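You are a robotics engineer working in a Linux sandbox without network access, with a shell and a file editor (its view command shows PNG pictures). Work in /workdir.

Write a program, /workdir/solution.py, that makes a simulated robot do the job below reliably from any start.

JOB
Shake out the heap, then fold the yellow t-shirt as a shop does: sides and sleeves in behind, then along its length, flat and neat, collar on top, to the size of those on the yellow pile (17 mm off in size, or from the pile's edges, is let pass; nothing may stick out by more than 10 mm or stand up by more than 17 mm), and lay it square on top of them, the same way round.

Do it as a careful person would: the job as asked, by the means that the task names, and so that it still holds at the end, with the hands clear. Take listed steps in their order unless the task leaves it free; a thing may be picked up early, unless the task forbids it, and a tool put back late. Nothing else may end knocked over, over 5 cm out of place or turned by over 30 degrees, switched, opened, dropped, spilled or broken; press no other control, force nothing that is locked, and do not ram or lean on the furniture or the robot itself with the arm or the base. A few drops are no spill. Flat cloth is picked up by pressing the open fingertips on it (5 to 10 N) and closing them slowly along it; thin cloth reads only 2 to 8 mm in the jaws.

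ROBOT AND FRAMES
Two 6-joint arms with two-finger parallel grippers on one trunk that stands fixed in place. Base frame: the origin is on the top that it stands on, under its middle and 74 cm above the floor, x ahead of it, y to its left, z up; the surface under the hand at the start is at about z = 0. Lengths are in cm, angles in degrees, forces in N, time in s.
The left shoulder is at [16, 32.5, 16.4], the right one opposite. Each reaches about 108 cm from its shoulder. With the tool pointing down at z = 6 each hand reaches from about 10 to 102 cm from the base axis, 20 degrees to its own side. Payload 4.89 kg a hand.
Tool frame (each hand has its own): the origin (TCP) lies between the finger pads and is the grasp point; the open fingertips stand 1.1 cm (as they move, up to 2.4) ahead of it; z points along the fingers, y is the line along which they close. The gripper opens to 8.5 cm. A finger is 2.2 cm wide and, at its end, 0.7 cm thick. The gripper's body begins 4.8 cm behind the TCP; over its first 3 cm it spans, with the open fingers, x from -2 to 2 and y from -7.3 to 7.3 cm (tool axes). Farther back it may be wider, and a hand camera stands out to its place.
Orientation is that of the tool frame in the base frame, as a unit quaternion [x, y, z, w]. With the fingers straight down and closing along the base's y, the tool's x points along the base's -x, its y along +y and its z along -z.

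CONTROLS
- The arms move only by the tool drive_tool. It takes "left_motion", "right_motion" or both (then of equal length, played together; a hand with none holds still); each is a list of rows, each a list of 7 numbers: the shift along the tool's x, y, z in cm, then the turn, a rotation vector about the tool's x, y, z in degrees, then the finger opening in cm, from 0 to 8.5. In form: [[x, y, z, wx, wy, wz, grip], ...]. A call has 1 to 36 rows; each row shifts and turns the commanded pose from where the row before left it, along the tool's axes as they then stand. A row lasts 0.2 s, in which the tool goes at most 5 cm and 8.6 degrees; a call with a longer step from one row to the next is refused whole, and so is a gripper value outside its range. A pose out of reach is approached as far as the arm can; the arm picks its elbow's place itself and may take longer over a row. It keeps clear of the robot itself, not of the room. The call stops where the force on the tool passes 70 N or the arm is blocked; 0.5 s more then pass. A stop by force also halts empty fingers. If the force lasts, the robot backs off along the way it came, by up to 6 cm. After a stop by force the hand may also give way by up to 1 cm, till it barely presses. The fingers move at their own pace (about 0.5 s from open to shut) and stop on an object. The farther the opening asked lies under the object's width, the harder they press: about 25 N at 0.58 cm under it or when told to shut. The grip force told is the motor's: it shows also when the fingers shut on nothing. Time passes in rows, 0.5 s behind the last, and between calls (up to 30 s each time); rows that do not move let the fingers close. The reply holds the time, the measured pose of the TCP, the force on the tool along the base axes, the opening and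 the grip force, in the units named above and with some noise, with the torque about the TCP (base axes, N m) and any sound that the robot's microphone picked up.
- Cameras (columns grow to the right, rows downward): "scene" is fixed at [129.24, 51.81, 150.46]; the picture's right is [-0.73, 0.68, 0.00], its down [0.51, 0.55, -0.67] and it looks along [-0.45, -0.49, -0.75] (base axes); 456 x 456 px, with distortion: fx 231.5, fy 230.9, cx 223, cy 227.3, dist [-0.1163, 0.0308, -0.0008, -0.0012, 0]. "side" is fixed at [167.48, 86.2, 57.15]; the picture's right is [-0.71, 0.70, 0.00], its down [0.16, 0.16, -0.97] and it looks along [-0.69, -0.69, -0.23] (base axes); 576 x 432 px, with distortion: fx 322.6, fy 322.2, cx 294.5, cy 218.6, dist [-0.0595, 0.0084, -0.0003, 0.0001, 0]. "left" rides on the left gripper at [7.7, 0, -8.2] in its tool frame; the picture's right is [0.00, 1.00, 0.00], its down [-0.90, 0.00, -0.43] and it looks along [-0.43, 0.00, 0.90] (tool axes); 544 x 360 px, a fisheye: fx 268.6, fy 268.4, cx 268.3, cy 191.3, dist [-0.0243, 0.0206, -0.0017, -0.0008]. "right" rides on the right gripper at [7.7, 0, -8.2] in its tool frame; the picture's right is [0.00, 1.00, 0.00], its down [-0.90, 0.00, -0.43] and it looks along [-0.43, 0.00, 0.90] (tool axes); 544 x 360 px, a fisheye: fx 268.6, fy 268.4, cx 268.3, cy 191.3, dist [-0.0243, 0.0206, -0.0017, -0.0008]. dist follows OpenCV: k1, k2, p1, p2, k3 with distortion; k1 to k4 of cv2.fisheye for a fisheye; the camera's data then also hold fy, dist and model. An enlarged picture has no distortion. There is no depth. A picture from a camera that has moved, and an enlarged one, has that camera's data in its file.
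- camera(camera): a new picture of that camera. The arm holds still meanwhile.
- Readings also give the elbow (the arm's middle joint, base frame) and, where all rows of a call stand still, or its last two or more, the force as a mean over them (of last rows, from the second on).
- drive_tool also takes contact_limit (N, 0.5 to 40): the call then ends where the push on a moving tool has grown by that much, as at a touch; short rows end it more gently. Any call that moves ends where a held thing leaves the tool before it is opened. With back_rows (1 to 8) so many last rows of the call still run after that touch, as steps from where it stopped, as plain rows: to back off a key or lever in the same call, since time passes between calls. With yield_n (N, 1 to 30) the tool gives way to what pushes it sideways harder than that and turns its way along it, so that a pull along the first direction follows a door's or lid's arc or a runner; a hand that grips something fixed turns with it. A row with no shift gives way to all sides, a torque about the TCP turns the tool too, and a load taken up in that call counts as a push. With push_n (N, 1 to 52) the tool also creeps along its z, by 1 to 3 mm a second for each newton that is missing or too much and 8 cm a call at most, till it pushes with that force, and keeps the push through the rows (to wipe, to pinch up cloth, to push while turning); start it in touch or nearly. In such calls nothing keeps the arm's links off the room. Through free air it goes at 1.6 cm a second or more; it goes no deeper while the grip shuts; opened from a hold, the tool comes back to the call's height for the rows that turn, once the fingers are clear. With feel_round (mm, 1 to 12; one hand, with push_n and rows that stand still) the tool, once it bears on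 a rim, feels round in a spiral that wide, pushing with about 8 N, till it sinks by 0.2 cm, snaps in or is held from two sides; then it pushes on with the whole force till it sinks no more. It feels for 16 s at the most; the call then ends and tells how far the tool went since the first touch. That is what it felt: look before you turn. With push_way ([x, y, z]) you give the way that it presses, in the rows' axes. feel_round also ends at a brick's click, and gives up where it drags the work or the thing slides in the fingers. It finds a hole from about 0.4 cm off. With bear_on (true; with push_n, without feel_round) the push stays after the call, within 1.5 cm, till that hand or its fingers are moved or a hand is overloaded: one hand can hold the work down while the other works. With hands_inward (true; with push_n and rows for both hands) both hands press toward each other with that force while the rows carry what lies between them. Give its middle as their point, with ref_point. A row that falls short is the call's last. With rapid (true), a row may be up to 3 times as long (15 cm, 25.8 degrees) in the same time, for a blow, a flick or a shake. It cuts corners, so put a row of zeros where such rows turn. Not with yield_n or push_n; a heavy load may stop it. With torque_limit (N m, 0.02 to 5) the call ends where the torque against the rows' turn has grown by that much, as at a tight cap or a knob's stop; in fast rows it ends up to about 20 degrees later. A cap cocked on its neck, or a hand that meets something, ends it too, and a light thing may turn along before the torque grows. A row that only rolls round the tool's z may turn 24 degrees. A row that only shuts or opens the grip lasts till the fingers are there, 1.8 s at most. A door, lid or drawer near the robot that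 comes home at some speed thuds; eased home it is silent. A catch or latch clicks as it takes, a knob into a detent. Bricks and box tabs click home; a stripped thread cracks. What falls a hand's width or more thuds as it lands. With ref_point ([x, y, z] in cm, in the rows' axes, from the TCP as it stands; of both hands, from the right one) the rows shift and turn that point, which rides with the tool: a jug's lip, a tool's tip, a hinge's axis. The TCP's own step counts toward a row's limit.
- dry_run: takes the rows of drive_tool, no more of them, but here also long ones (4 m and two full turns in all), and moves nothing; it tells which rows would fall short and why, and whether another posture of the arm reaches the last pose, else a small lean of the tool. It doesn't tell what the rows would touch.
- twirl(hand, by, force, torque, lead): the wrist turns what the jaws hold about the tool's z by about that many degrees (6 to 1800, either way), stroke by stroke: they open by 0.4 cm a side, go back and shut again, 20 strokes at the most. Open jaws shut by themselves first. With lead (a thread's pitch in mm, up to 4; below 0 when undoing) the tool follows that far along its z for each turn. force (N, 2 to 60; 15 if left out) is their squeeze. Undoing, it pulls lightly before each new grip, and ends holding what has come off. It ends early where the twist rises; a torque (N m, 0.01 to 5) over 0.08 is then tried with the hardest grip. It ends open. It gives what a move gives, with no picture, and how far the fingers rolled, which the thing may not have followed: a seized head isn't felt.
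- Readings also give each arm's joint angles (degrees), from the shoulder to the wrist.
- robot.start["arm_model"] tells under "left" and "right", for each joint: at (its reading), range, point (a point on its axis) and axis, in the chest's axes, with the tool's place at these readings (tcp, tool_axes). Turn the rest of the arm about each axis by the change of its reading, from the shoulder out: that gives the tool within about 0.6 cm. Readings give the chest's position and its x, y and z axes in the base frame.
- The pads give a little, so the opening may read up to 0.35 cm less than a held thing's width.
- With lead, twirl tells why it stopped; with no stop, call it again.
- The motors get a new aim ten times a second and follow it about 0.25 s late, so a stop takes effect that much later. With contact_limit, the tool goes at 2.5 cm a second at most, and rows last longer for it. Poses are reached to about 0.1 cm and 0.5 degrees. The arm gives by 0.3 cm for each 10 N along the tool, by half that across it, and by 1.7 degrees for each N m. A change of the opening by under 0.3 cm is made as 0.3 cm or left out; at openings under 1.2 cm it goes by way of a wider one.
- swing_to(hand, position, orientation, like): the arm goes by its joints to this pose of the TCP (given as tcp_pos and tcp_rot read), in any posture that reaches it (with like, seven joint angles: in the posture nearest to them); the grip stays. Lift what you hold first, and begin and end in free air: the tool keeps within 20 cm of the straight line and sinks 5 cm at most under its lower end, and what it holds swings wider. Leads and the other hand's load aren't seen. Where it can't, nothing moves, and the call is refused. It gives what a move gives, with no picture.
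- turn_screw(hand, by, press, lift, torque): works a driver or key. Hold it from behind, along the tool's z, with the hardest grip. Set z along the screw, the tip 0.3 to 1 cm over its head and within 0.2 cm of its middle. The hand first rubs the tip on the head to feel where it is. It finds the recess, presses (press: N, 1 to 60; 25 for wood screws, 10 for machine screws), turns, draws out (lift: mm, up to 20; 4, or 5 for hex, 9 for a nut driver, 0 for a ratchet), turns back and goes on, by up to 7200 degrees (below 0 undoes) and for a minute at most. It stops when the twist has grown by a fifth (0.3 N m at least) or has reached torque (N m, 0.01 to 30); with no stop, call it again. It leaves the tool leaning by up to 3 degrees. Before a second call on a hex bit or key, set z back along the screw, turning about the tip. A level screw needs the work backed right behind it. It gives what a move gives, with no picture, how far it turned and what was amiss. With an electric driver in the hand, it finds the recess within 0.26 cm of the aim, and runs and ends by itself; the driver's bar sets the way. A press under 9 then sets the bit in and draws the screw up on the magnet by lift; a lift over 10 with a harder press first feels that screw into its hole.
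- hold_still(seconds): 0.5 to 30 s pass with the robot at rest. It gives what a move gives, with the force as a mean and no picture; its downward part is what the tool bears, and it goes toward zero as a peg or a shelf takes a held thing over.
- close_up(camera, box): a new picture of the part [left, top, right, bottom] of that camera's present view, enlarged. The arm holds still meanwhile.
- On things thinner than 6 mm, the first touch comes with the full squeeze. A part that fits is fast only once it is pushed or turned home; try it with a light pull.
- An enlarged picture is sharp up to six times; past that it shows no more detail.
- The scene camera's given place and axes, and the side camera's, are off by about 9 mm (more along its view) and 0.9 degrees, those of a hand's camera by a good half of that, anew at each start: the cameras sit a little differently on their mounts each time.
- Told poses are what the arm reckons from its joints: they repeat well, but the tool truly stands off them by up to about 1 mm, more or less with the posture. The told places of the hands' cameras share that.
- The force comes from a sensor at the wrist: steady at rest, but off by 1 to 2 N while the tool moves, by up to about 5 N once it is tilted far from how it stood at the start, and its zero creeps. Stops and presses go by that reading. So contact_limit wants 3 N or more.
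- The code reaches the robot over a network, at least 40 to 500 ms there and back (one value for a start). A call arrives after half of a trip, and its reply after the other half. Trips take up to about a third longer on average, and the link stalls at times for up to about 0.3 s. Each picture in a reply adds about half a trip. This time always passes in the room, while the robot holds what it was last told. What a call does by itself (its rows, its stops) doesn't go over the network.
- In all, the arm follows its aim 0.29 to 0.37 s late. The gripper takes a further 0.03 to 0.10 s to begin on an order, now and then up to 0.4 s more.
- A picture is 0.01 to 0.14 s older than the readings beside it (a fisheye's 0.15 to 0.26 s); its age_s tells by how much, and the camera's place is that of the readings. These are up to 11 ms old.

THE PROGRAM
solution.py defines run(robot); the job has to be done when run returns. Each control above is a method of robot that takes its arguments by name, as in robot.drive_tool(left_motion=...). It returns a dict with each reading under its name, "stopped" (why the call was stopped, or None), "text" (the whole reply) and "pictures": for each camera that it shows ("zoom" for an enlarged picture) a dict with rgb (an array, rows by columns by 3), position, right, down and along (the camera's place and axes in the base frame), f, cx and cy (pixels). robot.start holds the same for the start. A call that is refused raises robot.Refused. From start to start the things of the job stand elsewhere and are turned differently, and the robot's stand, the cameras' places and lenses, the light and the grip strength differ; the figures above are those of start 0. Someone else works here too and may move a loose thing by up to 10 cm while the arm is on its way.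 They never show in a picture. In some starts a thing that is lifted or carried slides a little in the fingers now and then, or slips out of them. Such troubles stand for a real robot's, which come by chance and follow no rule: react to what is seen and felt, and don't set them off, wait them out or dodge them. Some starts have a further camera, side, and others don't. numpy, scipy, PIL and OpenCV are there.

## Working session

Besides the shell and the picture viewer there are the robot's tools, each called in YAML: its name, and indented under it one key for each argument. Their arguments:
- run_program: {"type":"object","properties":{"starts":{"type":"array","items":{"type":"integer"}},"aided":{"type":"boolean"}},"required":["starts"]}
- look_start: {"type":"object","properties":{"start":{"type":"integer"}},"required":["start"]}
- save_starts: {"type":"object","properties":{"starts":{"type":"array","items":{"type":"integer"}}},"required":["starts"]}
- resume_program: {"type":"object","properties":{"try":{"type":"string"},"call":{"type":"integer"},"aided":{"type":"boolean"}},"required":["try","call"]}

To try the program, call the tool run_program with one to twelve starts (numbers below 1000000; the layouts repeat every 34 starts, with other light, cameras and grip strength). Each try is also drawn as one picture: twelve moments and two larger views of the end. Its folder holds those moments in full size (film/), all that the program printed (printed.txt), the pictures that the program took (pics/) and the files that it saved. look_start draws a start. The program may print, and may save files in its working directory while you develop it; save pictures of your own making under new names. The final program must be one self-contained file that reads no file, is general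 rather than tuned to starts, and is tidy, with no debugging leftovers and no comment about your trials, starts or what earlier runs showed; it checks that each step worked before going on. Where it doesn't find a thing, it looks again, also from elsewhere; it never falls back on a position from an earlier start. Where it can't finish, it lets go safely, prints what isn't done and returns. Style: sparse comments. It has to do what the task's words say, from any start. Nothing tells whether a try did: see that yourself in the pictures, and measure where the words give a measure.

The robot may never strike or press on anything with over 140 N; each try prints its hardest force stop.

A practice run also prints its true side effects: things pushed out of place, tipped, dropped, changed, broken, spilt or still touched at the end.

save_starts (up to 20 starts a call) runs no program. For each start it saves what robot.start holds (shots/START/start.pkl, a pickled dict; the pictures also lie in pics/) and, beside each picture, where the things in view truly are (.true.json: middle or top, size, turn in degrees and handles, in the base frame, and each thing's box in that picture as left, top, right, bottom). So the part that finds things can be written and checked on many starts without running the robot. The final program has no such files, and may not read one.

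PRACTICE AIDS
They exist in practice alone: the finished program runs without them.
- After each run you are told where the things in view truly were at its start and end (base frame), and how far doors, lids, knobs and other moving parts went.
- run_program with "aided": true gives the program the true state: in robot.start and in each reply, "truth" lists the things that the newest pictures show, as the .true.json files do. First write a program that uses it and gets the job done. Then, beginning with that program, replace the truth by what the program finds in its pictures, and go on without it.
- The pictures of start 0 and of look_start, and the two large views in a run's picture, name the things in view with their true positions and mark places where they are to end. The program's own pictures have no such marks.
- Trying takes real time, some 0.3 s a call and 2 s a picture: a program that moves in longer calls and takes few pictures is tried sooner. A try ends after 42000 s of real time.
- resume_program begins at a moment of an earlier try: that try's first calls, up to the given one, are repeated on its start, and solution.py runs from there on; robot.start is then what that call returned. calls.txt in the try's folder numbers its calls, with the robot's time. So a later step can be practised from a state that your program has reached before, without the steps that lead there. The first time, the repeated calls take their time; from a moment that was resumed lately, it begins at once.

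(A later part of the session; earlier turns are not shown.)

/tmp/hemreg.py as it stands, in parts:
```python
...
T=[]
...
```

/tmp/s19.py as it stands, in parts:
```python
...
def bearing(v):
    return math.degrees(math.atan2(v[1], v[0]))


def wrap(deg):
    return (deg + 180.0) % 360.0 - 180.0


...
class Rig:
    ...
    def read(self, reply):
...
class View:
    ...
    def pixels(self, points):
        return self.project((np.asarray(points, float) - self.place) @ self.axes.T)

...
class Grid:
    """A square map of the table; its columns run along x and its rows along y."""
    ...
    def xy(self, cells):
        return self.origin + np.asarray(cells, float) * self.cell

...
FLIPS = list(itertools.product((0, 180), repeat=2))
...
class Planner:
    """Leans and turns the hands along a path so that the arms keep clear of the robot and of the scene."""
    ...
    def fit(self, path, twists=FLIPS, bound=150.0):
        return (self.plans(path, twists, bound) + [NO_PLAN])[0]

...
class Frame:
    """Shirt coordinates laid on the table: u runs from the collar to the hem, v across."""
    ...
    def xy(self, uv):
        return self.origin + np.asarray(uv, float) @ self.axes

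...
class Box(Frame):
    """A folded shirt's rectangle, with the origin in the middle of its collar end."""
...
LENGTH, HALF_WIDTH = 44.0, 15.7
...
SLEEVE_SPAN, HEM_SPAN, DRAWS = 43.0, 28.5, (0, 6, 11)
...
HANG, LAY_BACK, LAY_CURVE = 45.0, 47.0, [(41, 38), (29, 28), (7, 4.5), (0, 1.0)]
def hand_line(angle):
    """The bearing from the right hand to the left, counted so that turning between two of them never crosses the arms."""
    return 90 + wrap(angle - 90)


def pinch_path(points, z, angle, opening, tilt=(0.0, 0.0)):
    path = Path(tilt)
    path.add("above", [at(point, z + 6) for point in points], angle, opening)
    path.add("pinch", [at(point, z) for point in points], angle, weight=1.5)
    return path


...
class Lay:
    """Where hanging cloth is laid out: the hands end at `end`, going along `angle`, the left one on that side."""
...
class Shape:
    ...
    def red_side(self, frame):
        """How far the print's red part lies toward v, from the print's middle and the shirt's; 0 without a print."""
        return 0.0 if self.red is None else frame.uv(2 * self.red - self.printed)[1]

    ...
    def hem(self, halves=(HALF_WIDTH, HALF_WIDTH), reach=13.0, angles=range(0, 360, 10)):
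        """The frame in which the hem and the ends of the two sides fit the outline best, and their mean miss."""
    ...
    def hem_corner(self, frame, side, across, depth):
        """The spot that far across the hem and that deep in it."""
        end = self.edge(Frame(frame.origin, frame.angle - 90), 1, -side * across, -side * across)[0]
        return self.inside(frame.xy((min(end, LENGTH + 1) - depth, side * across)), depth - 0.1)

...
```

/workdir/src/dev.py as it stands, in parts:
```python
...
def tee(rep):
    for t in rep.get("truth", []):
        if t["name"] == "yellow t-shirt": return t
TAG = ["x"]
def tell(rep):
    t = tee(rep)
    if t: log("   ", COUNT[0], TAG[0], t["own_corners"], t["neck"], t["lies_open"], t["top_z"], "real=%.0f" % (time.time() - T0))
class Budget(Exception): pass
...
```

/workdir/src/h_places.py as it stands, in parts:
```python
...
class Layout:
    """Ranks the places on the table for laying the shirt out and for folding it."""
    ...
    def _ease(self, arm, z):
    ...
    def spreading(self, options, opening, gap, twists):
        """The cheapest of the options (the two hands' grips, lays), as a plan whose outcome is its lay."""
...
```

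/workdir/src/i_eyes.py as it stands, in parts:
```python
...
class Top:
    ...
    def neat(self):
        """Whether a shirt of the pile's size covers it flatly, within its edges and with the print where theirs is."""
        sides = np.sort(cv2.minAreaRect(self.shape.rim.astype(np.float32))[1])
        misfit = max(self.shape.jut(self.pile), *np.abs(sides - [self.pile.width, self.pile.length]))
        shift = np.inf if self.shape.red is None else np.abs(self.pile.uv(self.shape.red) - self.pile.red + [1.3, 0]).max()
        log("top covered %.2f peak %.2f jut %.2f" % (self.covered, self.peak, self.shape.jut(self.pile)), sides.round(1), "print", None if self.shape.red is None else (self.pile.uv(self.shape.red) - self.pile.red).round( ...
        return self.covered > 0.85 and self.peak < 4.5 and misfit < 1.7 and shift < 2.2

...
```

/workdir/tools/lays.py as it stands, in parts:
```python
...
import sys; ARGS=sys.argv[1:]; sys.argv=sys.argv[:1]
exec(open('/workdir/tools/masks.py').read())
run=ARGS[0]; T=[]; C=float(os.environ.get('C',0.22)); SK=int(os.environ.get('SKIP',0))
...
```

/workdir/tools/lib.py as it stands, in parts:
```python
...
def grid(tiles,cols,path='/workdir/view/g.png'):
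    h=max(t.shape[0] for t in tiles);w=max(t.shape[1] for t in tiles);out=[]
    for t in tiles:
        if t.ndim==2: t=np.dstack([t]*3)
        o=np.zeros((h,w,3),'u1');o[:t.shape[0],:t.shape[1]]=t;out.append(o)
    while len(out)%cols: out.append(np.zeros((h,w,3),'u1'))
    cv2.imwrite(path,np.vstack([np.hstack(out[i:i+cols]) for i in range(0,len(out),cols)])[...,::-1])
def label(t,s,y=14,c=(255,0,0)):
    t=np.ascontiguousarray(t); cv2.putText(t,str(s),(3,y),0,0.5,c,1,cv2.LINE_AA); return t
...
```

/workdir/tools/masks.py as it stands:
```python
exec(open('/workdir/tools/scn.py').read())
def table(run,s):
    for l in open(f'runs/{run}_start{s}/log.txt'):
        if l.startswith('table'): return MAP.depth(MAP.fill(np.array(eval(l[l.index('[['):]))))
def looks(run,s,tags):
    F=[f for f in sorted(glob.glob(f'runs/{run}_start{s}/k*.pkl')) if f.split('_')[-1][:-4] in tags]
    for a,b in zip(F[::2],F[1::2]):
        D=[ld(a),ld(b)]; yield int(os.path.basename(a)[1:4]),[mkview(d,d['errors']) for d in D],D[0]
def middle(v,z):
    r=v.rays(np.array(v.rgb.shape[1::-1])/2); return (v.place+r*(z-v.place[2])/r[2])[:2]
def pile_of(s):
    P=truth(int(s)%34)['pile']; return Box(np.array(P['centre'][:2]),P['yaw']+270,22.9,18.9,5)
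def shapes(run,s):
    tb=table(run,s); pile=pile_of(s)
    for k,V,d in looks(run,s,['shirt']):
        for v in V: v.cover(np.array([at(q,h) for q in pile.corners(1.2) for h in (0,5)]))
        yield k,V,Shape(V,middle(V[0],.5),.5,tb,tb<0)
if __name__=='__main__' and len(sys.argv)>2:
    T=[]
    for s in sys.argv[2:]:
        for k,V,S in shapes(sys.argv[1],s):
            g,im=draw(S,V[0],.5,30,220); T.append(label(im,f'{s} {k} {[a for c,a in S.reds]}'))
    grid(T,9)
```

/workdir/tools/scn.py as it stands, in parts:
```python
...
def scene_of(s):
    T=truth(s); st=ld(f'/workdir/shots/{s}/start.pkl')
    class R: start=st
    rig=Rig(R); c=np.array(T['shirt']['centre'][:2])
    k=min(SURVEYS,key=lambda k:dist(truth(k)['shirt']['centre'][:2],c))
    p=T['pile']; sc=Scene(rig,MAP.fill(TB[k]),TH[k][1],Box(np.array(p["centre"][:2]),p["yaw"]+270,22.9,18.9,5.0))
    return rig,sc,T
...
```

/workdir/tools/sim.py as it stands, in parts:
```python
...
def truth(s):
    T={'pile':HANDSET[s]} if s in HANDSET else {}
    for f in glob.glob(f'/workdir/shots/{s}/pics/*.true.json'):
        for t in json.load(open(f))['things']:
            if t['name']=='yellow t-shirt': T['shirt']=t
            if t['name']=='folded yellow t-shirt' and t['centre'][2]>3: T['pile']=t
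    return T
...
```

```bash
cd /workdir; export OMP_NUM_THREADS=1; cat > /tmp/fs.py <<'E'
import sys; ARGS=sys.argv[1:]; sys.argv=sys.argv[:1]
exec(open('/workdir/tools/masks.py').read())
log=lambda *a:None
run=ARGS[0]; T=[]
for s in ARGS[1:]:
    L=[(k,V,d) for k,V,d in looks(run,s,['shirt'])]
    kend=min(int(os.path.basename(f)[1:4]) for f in glob.glob(f'runs/{run}_start{s}/k*final.pkl'))
    L=[x for x in L if x[0]<kend][-4:]
    line=[l for l in open(f'runs/{run}_start{s}/log.txt') if l.startswith('strip')][0]
    nums=[float(x) for x in line[5:].replace('[',' ').replace(']',' ').split()[:3]]
    fr=Frame(nums[:2],nums[2])
    class GG(Grid):
        def points(self,z=0.0):
            uv=Grid.points(self)[...,:2]; return np.dstack([fr.xy(uv),z+0*uv[...,0]])
    for n,(k,V,d) in enumerate(L):
        gg=GG((22,0),26,0.13) if n<3 else GG((11,0),15,0.075)
        im=cv2.remap(V[0].rgb,V[0].pixels(gg.points(.7)).astype('f4'),None,1)
        T.append(label(cv2.resize(im,(400,400)),f'{s} {k}'))
grid(T,4)
E
python /tmp/fs.py 019 68 81 74 89
```

```text
(no output)
```

View /workdir/view/g.png

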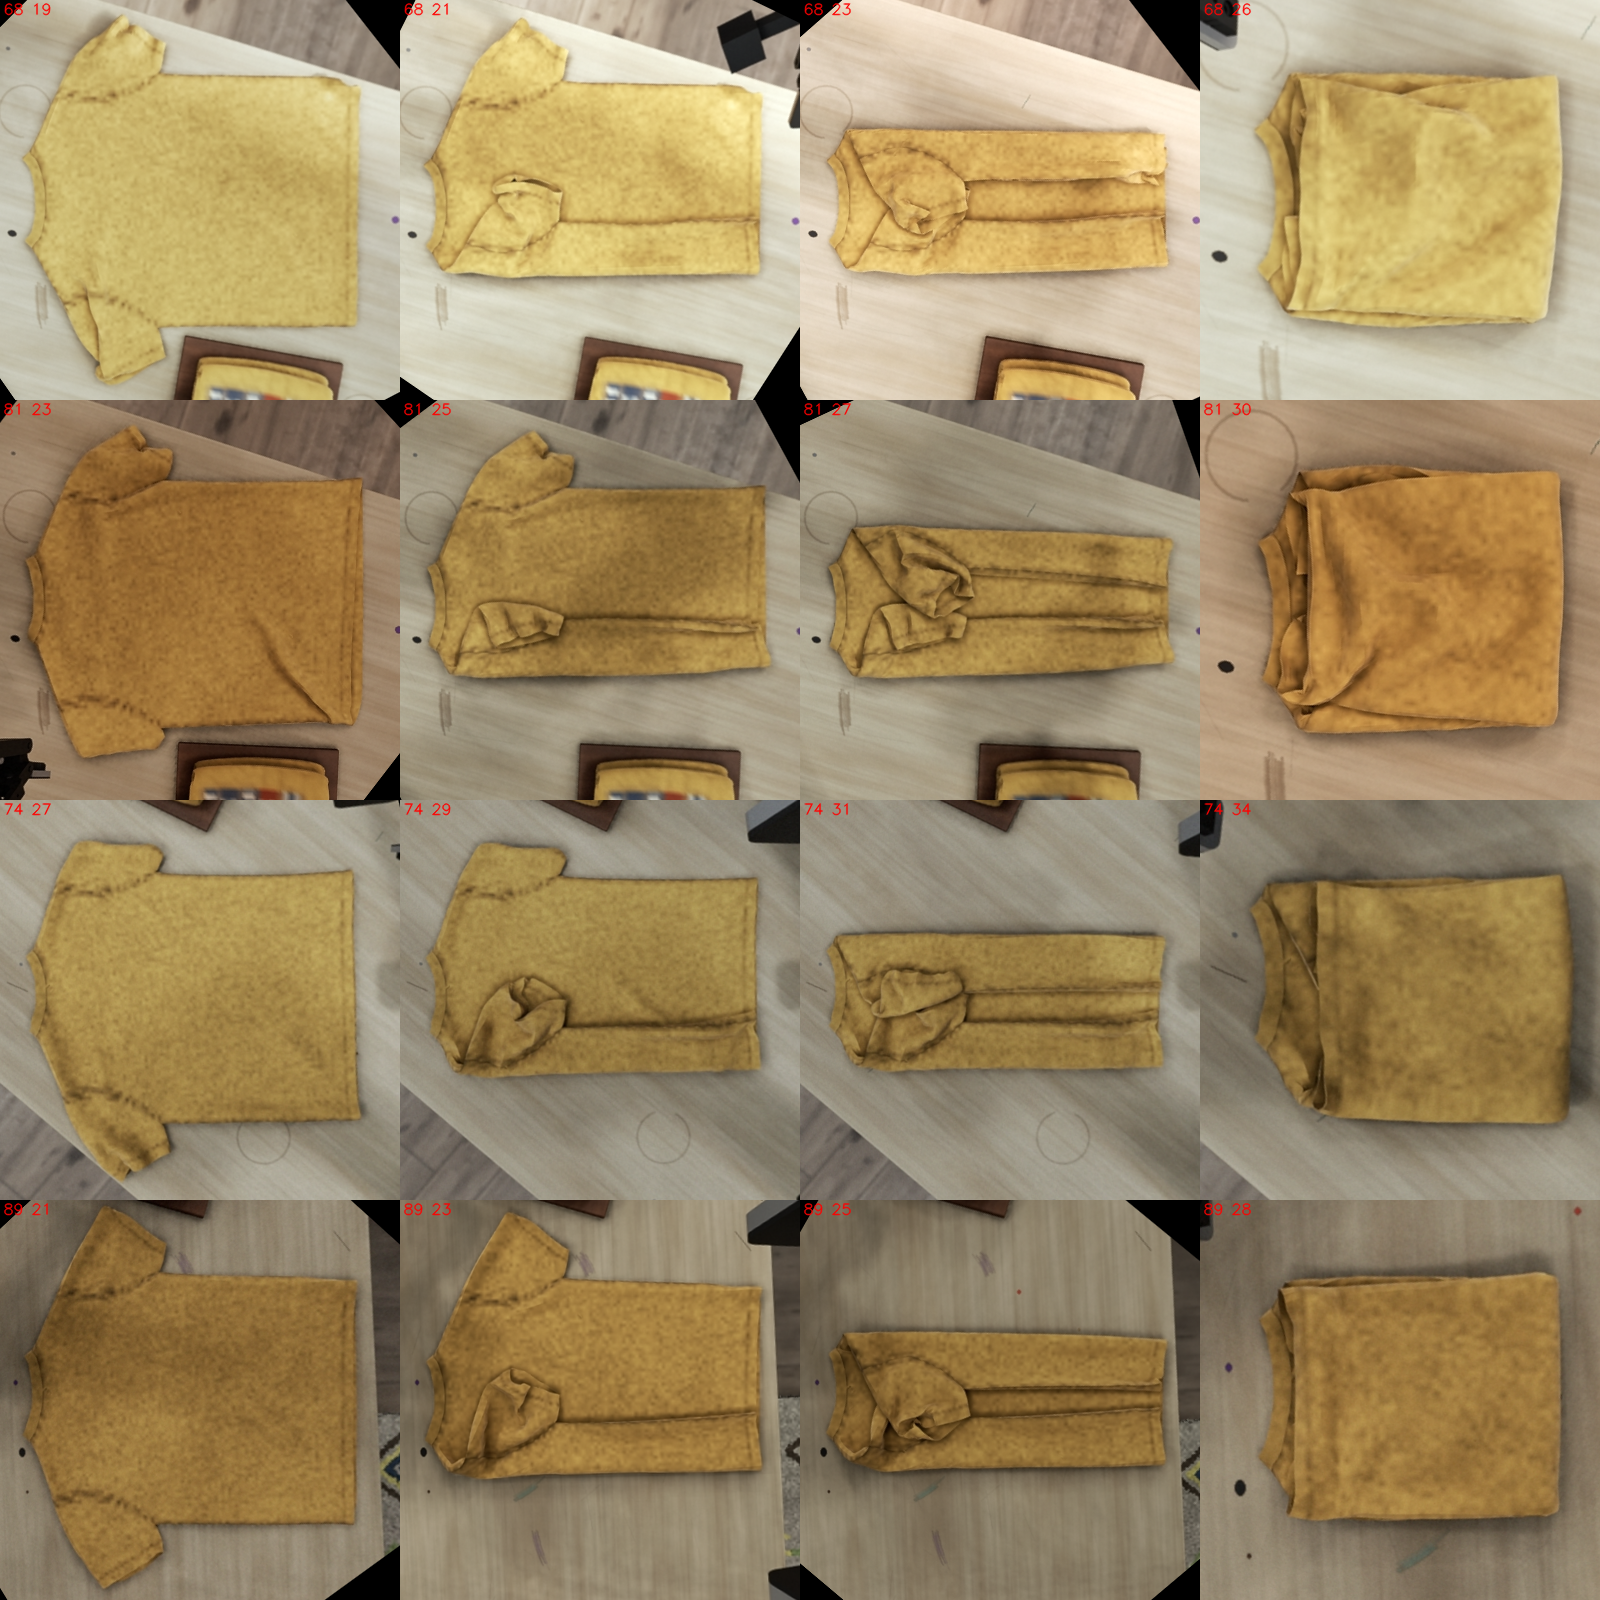

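```bash
cd /workdir; export OMP_NUM_THREADS=1; grep -A4 "^layout" runs/019_start96/log.txt runs/019_start80/log.txt | cut -c1-700; cat > /tmp/hemin.py <<'E'
import sys; ARGS=sys.argv[1:]; sys.argv=sys.argv[:1]
exec(open('/workdir/tools/masks.py').read())
log=lambda *a:None
run,s,kk=ARGS[0].split(':')
rig,sc,T=scene_of(int(s)%34); t=time.time()
txt=open(f'runs/{run}_start{s}/log.txt').read()
import re
ends=[l for l in txt.split('\n') if l.startswith('  folding')][0]
L=Layout.__new__(Layout); L.planner=Planner(rig,sc); L.scene=sc; L.arms=rig.arms; L.grid=Grid((15,0),92,4.0); L.missed=[]
L.ease={z:[L._ease(a,z) for a in L.arms] for z in (0.0,HANG)}
L.behind='layout True' in txt; L.bound=300.
F=eval(ends[len('  folding'):]); L.folding={k:[Lay(np.array(e),a,sd,c) for e,a,sd,c in v] for k,v in F.items()}
for k,V,S in shapes(run,s):
    if k!=int(kk): continue
    frame,miss=S.hem(reach=10); frame=S.hem(reach=20,angles=[frame.angle])[0]
    print(s,frame.origin,frame.angle,miss,S.red_side(frame))
    for face in (1,-1):
      for ins in ((0,0),(4,0),(0,4),(4,4),(8,0),(0,8)):
        corners=[S.hem_corner(frame,side,HALF_WIDTH-1.5-i,1.1) for side,i in zip((1,-1),ins)]
        t=time.time()
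        p=L.spreading([(corners[::side],L.folding[side*face]) for side in (1,-1)],2.7,HEM_SPAN-sum(ins),FLIPS)
        pin=[round(L.planner.fit(pinch_path(corners[::o],0.,hand_line(bearing(corners[::o][0]-corners[::o][1])),2.7),bound=300).cost,1) for o in (1,-1)]
        print(s,face,ins,np.round(corners).tolist(),'pinch',pin,'plan',round(p.cost,1),round(time.time()-t,1),flush=True)
    break
E
(timeout 280 python /tmp/hemin.py 019:96:25 > /tmp/h1.txt 2>&1 &  timeout 280 python /tmp/hemin.py 019:80:17 > /tmp/h2.txt 2>&1; wait); cat /tmp/h1.txt /tmp/h2.txt | sed 's/np.float64//g'
```

```text
runs/019_start96/log.txt:layout False 300.0 {1: (np.float64(11.22394889780483), 6.0, 0.0), -1: (np.float64(14.976816069631498), 6.0, 0.0)} 
runs/019_start96/log.txt-  folding {1: [([32.0, -7.0], -60, 1, 112.8), ([32.0, -2.0], -60, 1, 135.6), ([30.0, -4.0], -60, 1, 244.1)], -1: [([32.0, -7.0], -60, -1, 113.6), ([32.0, -2.0], -60, -1, 128.4), ([30.0, -1.0], -75, -1, 168.6), ([30.0, -4.0], -60, -1, 226.4)]} 
runs/019_start96/log.txt-  opening [([9.0, -1.0], -135, -1, 40.2), ([22.0, 29.0], 105, 1, 59.4), ([9.0, -1.0], -135, 1, 59.8), ([19.0, 31.0], 105, 1, 62.9), ([12.0, -3.0], -135, -1, 63.3), ([22.0, 34.0], 105, 1, 82.7), ([12.0, -3.0], -135, 1, 83.0), ([11.0, -2.0], -120, -1, 87.5), ([17.0, 29.0], 105, 1, 89.3), ([14.0, 1.0], -120, -1, 89.8)] 
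runs/019_start96/log.txt-  lines [([-24.0, 20.0], 180, 1, 0.3), ([-32.0, 20.0], 180, 1, 0.3), ([-17.0, 20.0], 180, 1, 0.5), ([34.0, 12.0], -15, 1, 0.8), ([19.0, 14.0], -15, 1, 0.8), ([27.0, 20.0], 0, 1, 0.9), ([32.0, 20.0], 90, 1, 1.1), ([32.0, -20.0], -90, 1, 1.1), ([-27.0, 36.0], 150, 1, 1.2), ([32.0, -20.0], -90, 1, 1.3)]
runs/019_start96/log.txt-    23 shirt [[6.9, 9.5, 0.1], [14.1, 10.4, 0.1], [19.7, 0.1, 0.1], [9.3, 17.6, 0.1]] [23.2, 7.7, 0.5] 0.2 11.1 real=801
--
runs/019_start80/log.txt:layout True 300.0 {1: (np.float64(2.1661445087435585), 6.0, 0.0), -1: (np.float64(3.191973533159987), 6.0, 0.0)} 
runs/019_start80/log.txt-  folding {1: [([-14.0, 6.0], -45, 1, 59.4), ([-16.0, 8.0], -30, 1, 62.7), ([-13.0, 10.0], -30, 1, 63.7), ([-16.0, 13.0], -30, 1, 67.3), ([-18.0, 10.0], -30, 1, 69.6)], -1: []} 
runs/019_start80/log.txt-  opening [([-48.0, 39.0], 120, -1, 31.1), ([-51.0, 37.0], 120, -1, 31.6), ([-46.0, 42.0], 120, -1, 32.6), ([-43.0, 44.0], 120, -1, 38.5), ([-21.0, 6.0], -30, 1, 40.7), ([-53.0, 36.0], 135, -1, 44.2), ([-21.0, 17.0], -15, 1, 45.2), ([-29.0, 39.0], 75, -1, 45.4), ([-51.0, 38.0], 135, -1, 46.0), ([-26.0, 27.0], 60, -1, 47.1)] 
runs/019_start80/log.txt-  lines [([-53.0, 9.0], -135, 1, 0.1), ([-36.0, -1.0], -105, 1, 0.5), ([-54.0, 18.0], 180, 1, 0.5), ([-46.0, 13.0], 135, 1, 1.0), ([-62.0, 19.0], -150, 1, 1.0), ([-9.0, 14.0], -15, 1, 1.1), ([-51.0, 18.0], 135, 1, 1.1), ([-44.0, 7.0], -165, 1, 1.2), ([-60.0, 23.0], 180, 1, 1.3), ([-41.0, 8.0], 135, 1, 1.4)]
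runs/019_start80/log.txt-    11 shirt [[9.6, 21.7, 0.1], [5.1, 15.9, 0.1], [-6.1, 19.2, 0.1], [13.6, 14.2, 0.1]] [-3.2, 11.4, 0.5] 0.21 11.1 real=861
96 [-9.24 -9.6 ] 45.05366058223446 0.31224963 0.0
96 1 (0, 0) [[11.0, 30.0], [31.0, 10.0]] pinch [(6.2), (8.4)] plan inf 8.8
96 1 (4, 0) [[14.0, 28.0], [31.0, 10.0]] pinch [(3.6), (6.7)] plan 147.8 1.1
96 1 (0, 4) [[11.0, 30.0], [28.0, 13.0]] pinch [(6.4), (8.2)] plan inf 5.9
96 1 (4, 4) [[14.0, 28.0], [28.0, 13.0]] pinch [(3.7), (8.7)] plan 152.6 1.4
96 1 (8, 0) [[17.0, 25.0], [31.0, 10.0]] pinch [(2.3), (6.8)] plan 148.5 1.2
96 1 (0, 8) [[11.0, 30.0], [26.0, 16.0]] pinch [(7.2), (12.8)] plan inf 5.7
96 -1 (0, 0) [[11.0, 30.0], [31.0, 10.0]] pinch [(6.2), (8.4)] plan 158.3 1.7
96 -1 (4, 0) [[14.0, 28.0], [31.0, 10.0]] pinch [(3.6), (6.7)] plan 130.7 1.6
96 -1 (0, 4) [[11.0, 30.0], [28.0, 13.0]] pinch [(6.4), (8.2)] plan 167.3 2.5
96 -1 (4, 4) [[14.0, 28.0], [28.0, 13.0]] pinch [(3.7), (8.7)] plan 130.8 1.7
96 -1 (8, 0) [[17.0, 25.0], [31.0, 10.0]] pinch [(2.3), (6.8)] plan 124.2 1.8
96 -1 (0, 8) [[11.0, 30.0], [26.0, 16.0]] pinch [(7.2), (12.8)] plan inf 5.5
80 [-54.11  58.91] 309.5088537269844 0.15530537 5.175634334628114
80 1 (0, 0) [[-16.0, 35.0], [-37.0, 16.0]] pinch [(1.7), inf] plan 69.4 0.8
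80 1 (4, 0) [[-19.0, 33.0], [-37.0, 16.0]] pinch [(0.9), inf] plan 68.5 0.5
80 1 (0, 4) [[-16.0, 35.0], [-34.0, 19.0]] pinch [(2.0), inf] plan 70.2 0.8
80 1 (4, 4) [[-19.0, 33.0], [-34.0, 19.0]] pinch [(1.1), inf] plan 69.5 1.1
80 1 (8, 0) [[-22.0, 30.0], [-37.0, 16.0]] pinch [(0.4), inf] plan 68.4 0.7
80 1 (0, 8) [[-16.0, 35.0], [-32.0, 22.0]] pinch [(2.7), inf] plan 71.9 0.7
80 -1 (0, 0) [[-16.0, 35.0], [-37.0, 16.0]] pinch [(1.7), inf] plan inf 0.2
80 -1 (4, 0) [[-19.0, 33.0], [-37.0, 16.0]] pinch [(0.9), inf] plan inf 0.3
80 -1 (0, 4) [[-16.0, 35.0], [-34.0, 19.0]] pinch [(2.0), inf] plan inf 0.2
80 -1 (4, 4) [[-19.0, 33.0], [-34.0, 19.0]] pinch [(1.1), inf] plan inf 0.2
80 -1 (8, 0) [[-22.0, 30.0], [-37.0, 16.0]] pinch [(0.4), inf] plan inf 0.5
80 -1 (0, 8) [[-16.0, 35.0], [-32.0, 22.0]] pinch [(2.7), inf] plan inf 0.3
```

```bash
cd /workdir; export OMP_NUM_THREADS=1; cat > /tmp/bulge.py <<'E'
import sys,re; ARGS=sys.argv[1:]; sys.argv=sys.argv[:1]
exec(open('/workdir/tools/masks.py').read())
num=lambda l:[float(x) for x in re.findall(r'-?\d+\.?\d*(?:e[+-]?\d+)?',l.replace('float64',''))]
for run in ARGS:
  for d in sorted(glob.glob(f'runs/{run}_start*')):
    s=d.split('start')[1]; txt=open(d+'/log.txt').read()
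    if '\ntop covered' not in txt: continue
    txt=txt[:txt.index('\ntop covered')+150]
    P=pile_of(s); F=sorted(glob.glob(d+'/k*final.pkl'))
    T=ld(F[0])['truth']; t=[x for x in T if x['name']=='yellow t-shirt']
    if not t: continue
    t=t[0]
    for x in T:
        if x['name']=='folded yellow t-shirt' and x['centre'][2]>3: P=Box(np.array(x['centre'][:2]),P.angle+wrap(4*(x['yaw']-P.angle))/4,22.9,18.9,5)
    i=txt.rindex('\nstrip'); st=num(txt[i:].split('\n')[1]+txt[i:].split('\n')[2].split(']')[0]); W=st[6:26]
    j=txt.rindex('\nstack'); sk=num(txt[j:].split('\n')[1]); pw=re.findall(r' w([\d.]+)',[l for l in txt[j:].split('\n') if l.startswith('pinched')][0])
    lay=[l for l in txt.split('\n') if l.startswith('plan hem')][-1].split('lay')[1].split('pinch')[0]
    top=num(txt[txt.index('\ntop covered'):].split('\n')[1])
    oc=P.uv(np.array(t['own_corners'])[:,:2]); c=P.uv(np.array(t['corners'])[:,:2]); c=c[np.argsort(c[:,0])]
    print(run,s.rjust(2),lay.ljust(24),'strip sh %.1f mid %.1f hem %.1f'%(max(W[1:5]),W[9],W[-2]),'box %.1f'%sk[4],'rot %4d'%wrap(P.angle-180-sk[2]),pw,'| sides',top[3:5],'hemv',np.sort(oc[:2,1]).round(1),'hemu',oc[:2,0].round(1),'slv',oc[2:,1].round(1),'sh',np.sort(c[:2,1]).round(1),'neck',P.uv(t['neck'][:2]).round(1))
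E
python /tmp/bulge.py 015 016 017 018 019
```

```text
015  1  [ 23. -19.] -120 1      strip sh 17.7 mid 17.7 hem 18.1 box 19.1 rot  -73 ['0.73', '0.92'] | sides [-0.33, 0.66] hemv [-5.7  6.3] hemu [4.8 5.4] slv [4.3 2. ] sh [-9.8  7.8] neck [ 2.2 -0.1]
015 13  [54. 12.] 30 1          strip sh 19.1 mid 19.2 hem 19.2 box 19.6 rot   87 ['0.76', '0.76'] | sides [-1.65, -0.97] hemv [-8.2  6.5] hemu [3.1 3.1] slv [5.4 1.4] sh [-11.1   9. ] neck [ 0.3 -0.7]
015 14  [57. -2.] 0 1           strip sh 17.5 mid 17.8 hem 17.6 box 18.4 rot   31 ['0.8', '0.87'] | sides [-0.28, -0.96] hemv [-5.5  5.6] hemu [6.4 4.4] slv [-3.8 -5.5] sh [-8.6  4.6] neck [ 2.4 -0.8]
015 19  [57. -7.] -30 1         strip sh 18.4 mid 17.9 hem 17.4 box 18.2 rot    3 ['0.79', '0.85'] | sides [-2.58, -0.97] hemv [-3.4  3.5] hemu [2.2 6.2] slv [2.9 3.4] sh [-8.5  7. ] neck [1.2 0.4]
015  2  [57. -5.] 0 1           strip sh 16.9 mid 16.6 hem 16.9 box 17.5 rot    4 ['0.8', '0.8'] | sides [-0.04, 1.76] hemv [-37.5 -36.6] hemu [18.  10.7] slv [-27.2 -44.7] sh [-32.6 -25.3] neck [  1.6 -34.8]
015 22  [ 25. -17.] -120 -1     strip sh 19.1 mid 19.2 hem 18.2 box 19.3 rot -101 ['0.8', '0.84'] | sides [-1.49, -1.8] hemv [-6.4  4.8] hemu [0.9 1.9] slv [ 5.5 -6.5] sh [-11.3   9.2] neck [ 0.1 -2. ]
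015  3  [57. 17.] 30 1          strip sh 19.3 mid 18.7 hem 17.2 box 18.9 rot   94 ['0.79', '0.89'] | sides [-1.04, -0.55] hemv [-3.3  8.2] hemu [2.8 2.2] slv [ 6.8 -5.5] sh [-9.6 10.8] neck [0.8 1. ]
015  4  [51.  7.] 15 1          strip sh 19.0 mid 18.7 hem 18.3 box 19.2 rot  135 ['0.79', '0.72'] | sides [-1.52, -0.87] hemv [-3.8 11.3] hemu [3.3 2.8] slv [ 4.5 -3.2] sh [-9.7 11.8] neck [0.7 0.8]
015  5  [ 25. -17.] -120 -1     strip sh 19.1 mid 18.5 hem 18.5 box 19.3 rot  -96 ['0.85', '0.79'] | sides [-0.89, -0.33] hemv [-8.5  4.1] hemu [2.8 4.3] slv [ 1.1 -7.2] sh [-10.9   9.1] neck [ 1. -1.]
015  9  [ 57. -10.] -30 1       strip sh 20.2 mid 19.9 hem 19.1 box 20.0 rot   62 ['0.81', '0.81'] | sides [-0.82, -1.17] hemv [-3.5  6.3] hemu [2.5 3.3] slv [ 1.2 -0.4] sh [-10.   10.3] neck [ 0.7 -0. ]
016  0  [59. 17.] 30 1          strip sh 18.1 mid 18.4 hem 18.1 box 18.7 rot   99 ['0.84', '0.87'] | sides [-0.95, -1.0] hemv [-5.3  7.5] hemu [2.5 2.3] slv [-1.   3.6] sh [-9.7  9.6] neck [ 1.7 -1.5]
016  1  [ 23. -19.] -120 1      strip sh 17.9 mid 17.6 hem 16.8 box 18.0 rot  -76 ['0.77', '0.79'] | sides [-1.14, -0.34] hemv [-4.9  3.4] hemu [4.1 5.3] slv [-2.5  3.6] sh [-9.4  7.5] neck [ 1.4 -0.5]
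016 11  [57. -2.] 0 1           strip sh 18.3 mid 17.9 hem 17.5 box 18.3 rot    9 ['1.04', '0.92'] | sides [0.77, 0.02] hemv [-3.9  4.4] hemu [6.4 5.1] slv [-2.1  2.4] sh [-9.7  7.6] neck [ 3.1 -0.3]
016 19  [57. -7.] -30 1         strip sh 16.7 mid 16.8 hem 16.7 box 17.2 rot    7 ['0.85', '0.88'] | sides [-2.0, -1.66] hemv [-3.1  3.9] hemu [2.7 4.8] slv [-3.1 -1.7] sh [-7.5  7.5] neck [ 1.2 -0.5]
016  2  [57. -2.] 0 1           strip sh 17.6 mid 17.6 hem 17.5 box 18.4 rot  -10 ['0.76', '0.76'] | sides [-1.8, -0.98] hemv [-5.3  3.1] hemu [4.7 5.7] slv [-3.7  5.1] sh [-9.   8.3] neck [ 1.1 -1.2]
016 25  [57. -2.] 0 1           strip sh 18.4 mid 18.2 hem 17.4 box 18.4 rot   17 ['0.85', '0.82'] | sides [-0.66, -2.36] hemv [-4.7  3.7] hemu [2.9 3.9] slv [-4.2  4.3] sh [-10.9   7.2] neck [ 1.8 -2.9]
016 26  [ 23. -22.] -120 1      strip sh 17.2 mid 17.5 hem 18.2 box 18.5 rot  -80 ['0.84', '0.8'] | sides [-1.82, 0.87] hemv [-2.9  7.3] hemu [4.4 4.6] slv [-3.8  5.6] sh [-8.  9.] neck [0.8 1. ]
016  5  [ 28. -14.] -120 -1     strip sh 17.9 mid 17.7 hem 17.3 box 18.1 rot  -97 ['0.72', '0.85'] | sides [-1.99, -0.07] hemv [-4.4  4.1] hemu [3.3 4.1] slv [-4.2  1.9] sh [-10.6   7.9] neck [ 1. -1.]
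016  9  [ 57. -10.] -30 1       strip sh 17.5 mid 17.4 hem 18.3 box 18.2 rot   65 ['0.73', '0.76'] | sides [-0.92, -0.94] hemv [-4.2  5.3] hemu [4.2 4.9] slv [-4.9  1. ] sh [-8.   7.9] neck [ 1.2 -1.1]
017 11  [57. -2.] 0 1           strip sh 18.2 mid 18.0 hem 18.6 box 18.8 rot    3 ['0.92', '0.85'] | sides [-1.26, -1.54] hemv [-5.5  5.2] hemu [4.5 5.7] slv [-3.8  2.4] sh [-10.6   6.4] neck [ 1.9 -2.6]
017 14  [57. -2.] 0 1           strip sh 18.6 mid 18.3 hem 18.4 box 18.4 rot   15 ['0.84', '0.72'] | sides [-1.01, -1.21] hemv [-6.2  3.3] hemu [5.4 6. ] slv [0.9 4.1] sh [-10.2   6.5] neck [ 2.1 -2.4]
017 15  [-13.  10.] -30 1       strip sh 17.8 mid 18.1 hem 17.0 box 18.4 rot   40 ['0.69', '0.72'] | sides [-2.2, -0.81] hemv [-6.4  3.7] hemu [5.  6.9] slv [-1.5  4. ] sh [-9.9  7.5] neck [ 1.  -1.4]
017 19  [57. -7.] -30 1         strip sh 17.7 mid 17.5 hem 17.7 box 17.6 rot    6 ['0.88', '0.85'] | sides [-2.65, -0.04] hemv [-34.8 -34.4] hemu [50.3 48.7] slv [-50.2 -22.9] sh [-23.4 -22.9] neck [ 42.9 -33.3]
017 20  [-18.  10.] -30 1       strip sh 17.3 mid 17.4 hem 17.0 box 17.5 rot   39 ['0.77', '0.79'] | sides [-0.95, -0.42] hemv [-6.  3.] hemu [5.9 4.7] slv [-5.4  4.7] sh [-10.2   7.4] neck [ 1.  -0.6]
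017 25  [57. -2.] 0 1           strip sh 18.2 mid 18.2 hem 18.1 box 18.9 rot   10 ['0.88', '0.75'] | sides [-1.53, -0.62] hemv [-6.3  3.1] hemu [5.5 6.6] slv [-3.4  4.1] sh [-10.2   7.4] neck [ 1.2 -0.6]
017 28  [32. -7.] -60 -1        strip sh 18.4 mid 18.8 hem 19.3 box 19.5 rot   62 ['0.84', '0.8'] | sides [-1.54, -0.95] hemv [-10.4   8.2] hemu [6.7 4. ] slv [ 6.4 -5.3] sh [-9.6  8.8] neck [ 1.4 -1.7]
017  4  [59. 17.] 30 1          strip sh 18.4 mid 18.4 hem 17.9 box 18.3 rot  114 ['0.79', '0.72'] | sides [-1.41, 0.42] hemv [-5.4  9.6] hemu [4.7 4.2] slv [2.6 6. ] sh [-7.8 12.9] neck [0.6 0.1]
017  8  [ 23. -22.] -120 1      strip sh 17.0 mid 17.5 hem 18.1 box 18.6 rot  -74 ['0.84', '0.76'] | sides [-1.3, -0.51] hemv [-6.5  5.7] hemu [6.1 3.5] slv [-5.   1.3] sh [-8.  8.] neck [ 1.3 -1.1]
018 37  [ 23. -17.] -120 -1     strip sh 18.0 mid 17.7 hem 16.4 box 18.5 rot -117 ['0.72', '0.72'] | sides [19.3, 22.6] hemv [-2.9  3.1] hemu [2.5 4.1] slv [-1.2  2.6] sh [-9.8  8.8] neck [ 1.5 -0.1]
018 41  [20. 17.] 120 1         strip sh 18.6 mid 18.3 hem 17.2 box 18.6 rot    2 ['0.68', '0.81'] | sides [19.2, 23.7] hemv [-2.5  3.6] hemu [3.2 4.5] slv [ 4.2 -4.1] sh [-9.6  8.1] neck [ 0.4 -0.9]
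018 47  [59. 17.] 30 1          strip sh 19.0 mid 18.0 hem 16.8 box 18.7 rot   91 ['0.76', '0.72'] | sides [21.3, 23.7] hemv [-3.5  7.4] hemu [3.1 4.2] slv [0.3 4.8] sh [-10.2  10.5] neck [ 0.2 -1.4]
018 50  [57. -2.] 0 1           strip sh 19.0 mid 18.2 hem 17.2 box 18.6 rot  -21 ['0.76', '0.73'] | sides [20.0, 23.2] hemv [-3.2  4.7] hemu [3.8 4.5] slv [1.  1.4] sh [-9.9  8.8] neck [ 1.4 -1.1]
018 55  [ 57. -10.] -30 1       strip sh 18.4 mid 17.5 hem 17.1 box 18.1 rot   50 ['0.82', '0.7'] | sides [19.2, 23.0] hemv [-4.1  3. ] hemu [4.9 3.7] slv [-0.8  4.7] sh [-7.9  9.8] neck [1.1 2. ]
018 58  [ 23. -19.] -120 1      strip sh 18.0 mid 17.8 hem 16.2 box 18.5 rot -132 ['0.77', '0.73'] | sides [19.2, 23.2] hemv [-0.7  6.2] hemu [3.9 4.8] slv [0.8 3.8] sh [-8.2  8.6] neck [1.8 0.8]
018 66  [30. -1.] -75 -1        strip sh 18.4 mid 17.7 hem 16.5 box 18.2 rot   53 ['0.82', '0.82'] | sides [20.2, 21.7] hemv [-2.9  6.2] hemu [2.5 1.8] slv [4.5 0.2] sh [-9.6  9.6] neck [ 1.6 -1.7]
019 68  [59. 17.] 30 1          strip sh 18.7 mid 18.4 hem 17.4 box 18.8 rot  101 ['0.84', '0.77'] | sides [21.1, 22.6] hemv [-5.   8.2] hemu [2.5 3.2] slv [-0.2  2. ] sh [-9.1 10.7] neck [ 0.9 -0.2]
019 69  [ 23. -19.] -120 1      strip sh 19.1 mid 18.2 hem 16.4 box 18.4 rot  -78 ['0.64', '0.84'] | sides [19.3, 23.9] hemv [-3.4  4.6] hemu [4.7 6. ] slv [-1.5  5.3] sh [-8.1  9.4] neck [ 1.4 -0. ]
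019 70  [57. -2.] 0 1           strip sh 17.9 mid 17.7 hem 16.3 box 17.9 rot   -3 ['0.81', '0.81'] | sides [18.8, 23.1] hemv [-3.5  2.7] hemu [4.8 4.7] slv [-3.5  3.8] sh [-8.8  8.6] neck [1.4 0.1]
019 74  [16.  5.] 180 -1        strip sh 17.7 mid 17.1 hem 16.9 box 17.5 rot  -62 ['0.69', '0.69'] | sides [19.2, 24.7] hemv [-4.3  2.5] hemu [5.6 6.2] slv [3.4 0.7] sh [-8.9  8. ] neck [-0.3  1.7]
019 78  [ 23. -22.] -120 1      strip sh 18.3 mid 17.9 hem 17.0 box 18.2 rot -111 ['0.77', '0.72'] | sides [19.7, 23.2] hemv [-4.4  4.4] hemu [2.8 3.4] slv [-2.3  3.9] sh [-9.9  8.9] neck [ 1.1 -1.1]
019 81  [59. 17.] 30 1          strip sh 19.4 mid 18.3 hem 16.3 box 19.3 rot   93 ['0.76', '0.76'] | sides [20.6, 23.8] hemv [-2.4  6.5] hemu [4.  3.6] slv [ 1.4 -4. ] sh [-7.8 10.7] neck [ 0.5 -0.1]
019 84  [57. -2.] 0 1           strip sh 18.0 mid 17.7 hem 16.5 box 17.9 rot  -24 ['0.88', '0.76'] | sides [18.6, 23.6] hemv [-2.5  3.4] hemu [3.3 4.2] slv [-4.   3.1] sh [-9.1  8.6] neck [ 0.5 -1.2]
019 86  [18. 17.] 120 1         strip sh 18.3 mid 17.8 hem 16.4 box 18.2 rot   27 ['0.82', '0.75'] | sides [19.1, 23.0] hemv [-3.6  3. ] hemu [3.  4.4] slv [ 5.6 -4.9] sh [-9.1  7.7] neck [ 0.1 -1.2]
019 89  [67. -8.] 0 1           strip sh 18.0 mid 17.5 hem 16.6 box 18.0 rot   16 ['0.84', '0.84'] | sides [19.1, 23.0] hemv [-4.1  2.4] hemu [5.7 4.1] slv [-4.3  3.4] sh [-9.8  7.6] neck [ 1.4 -0.4]
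```

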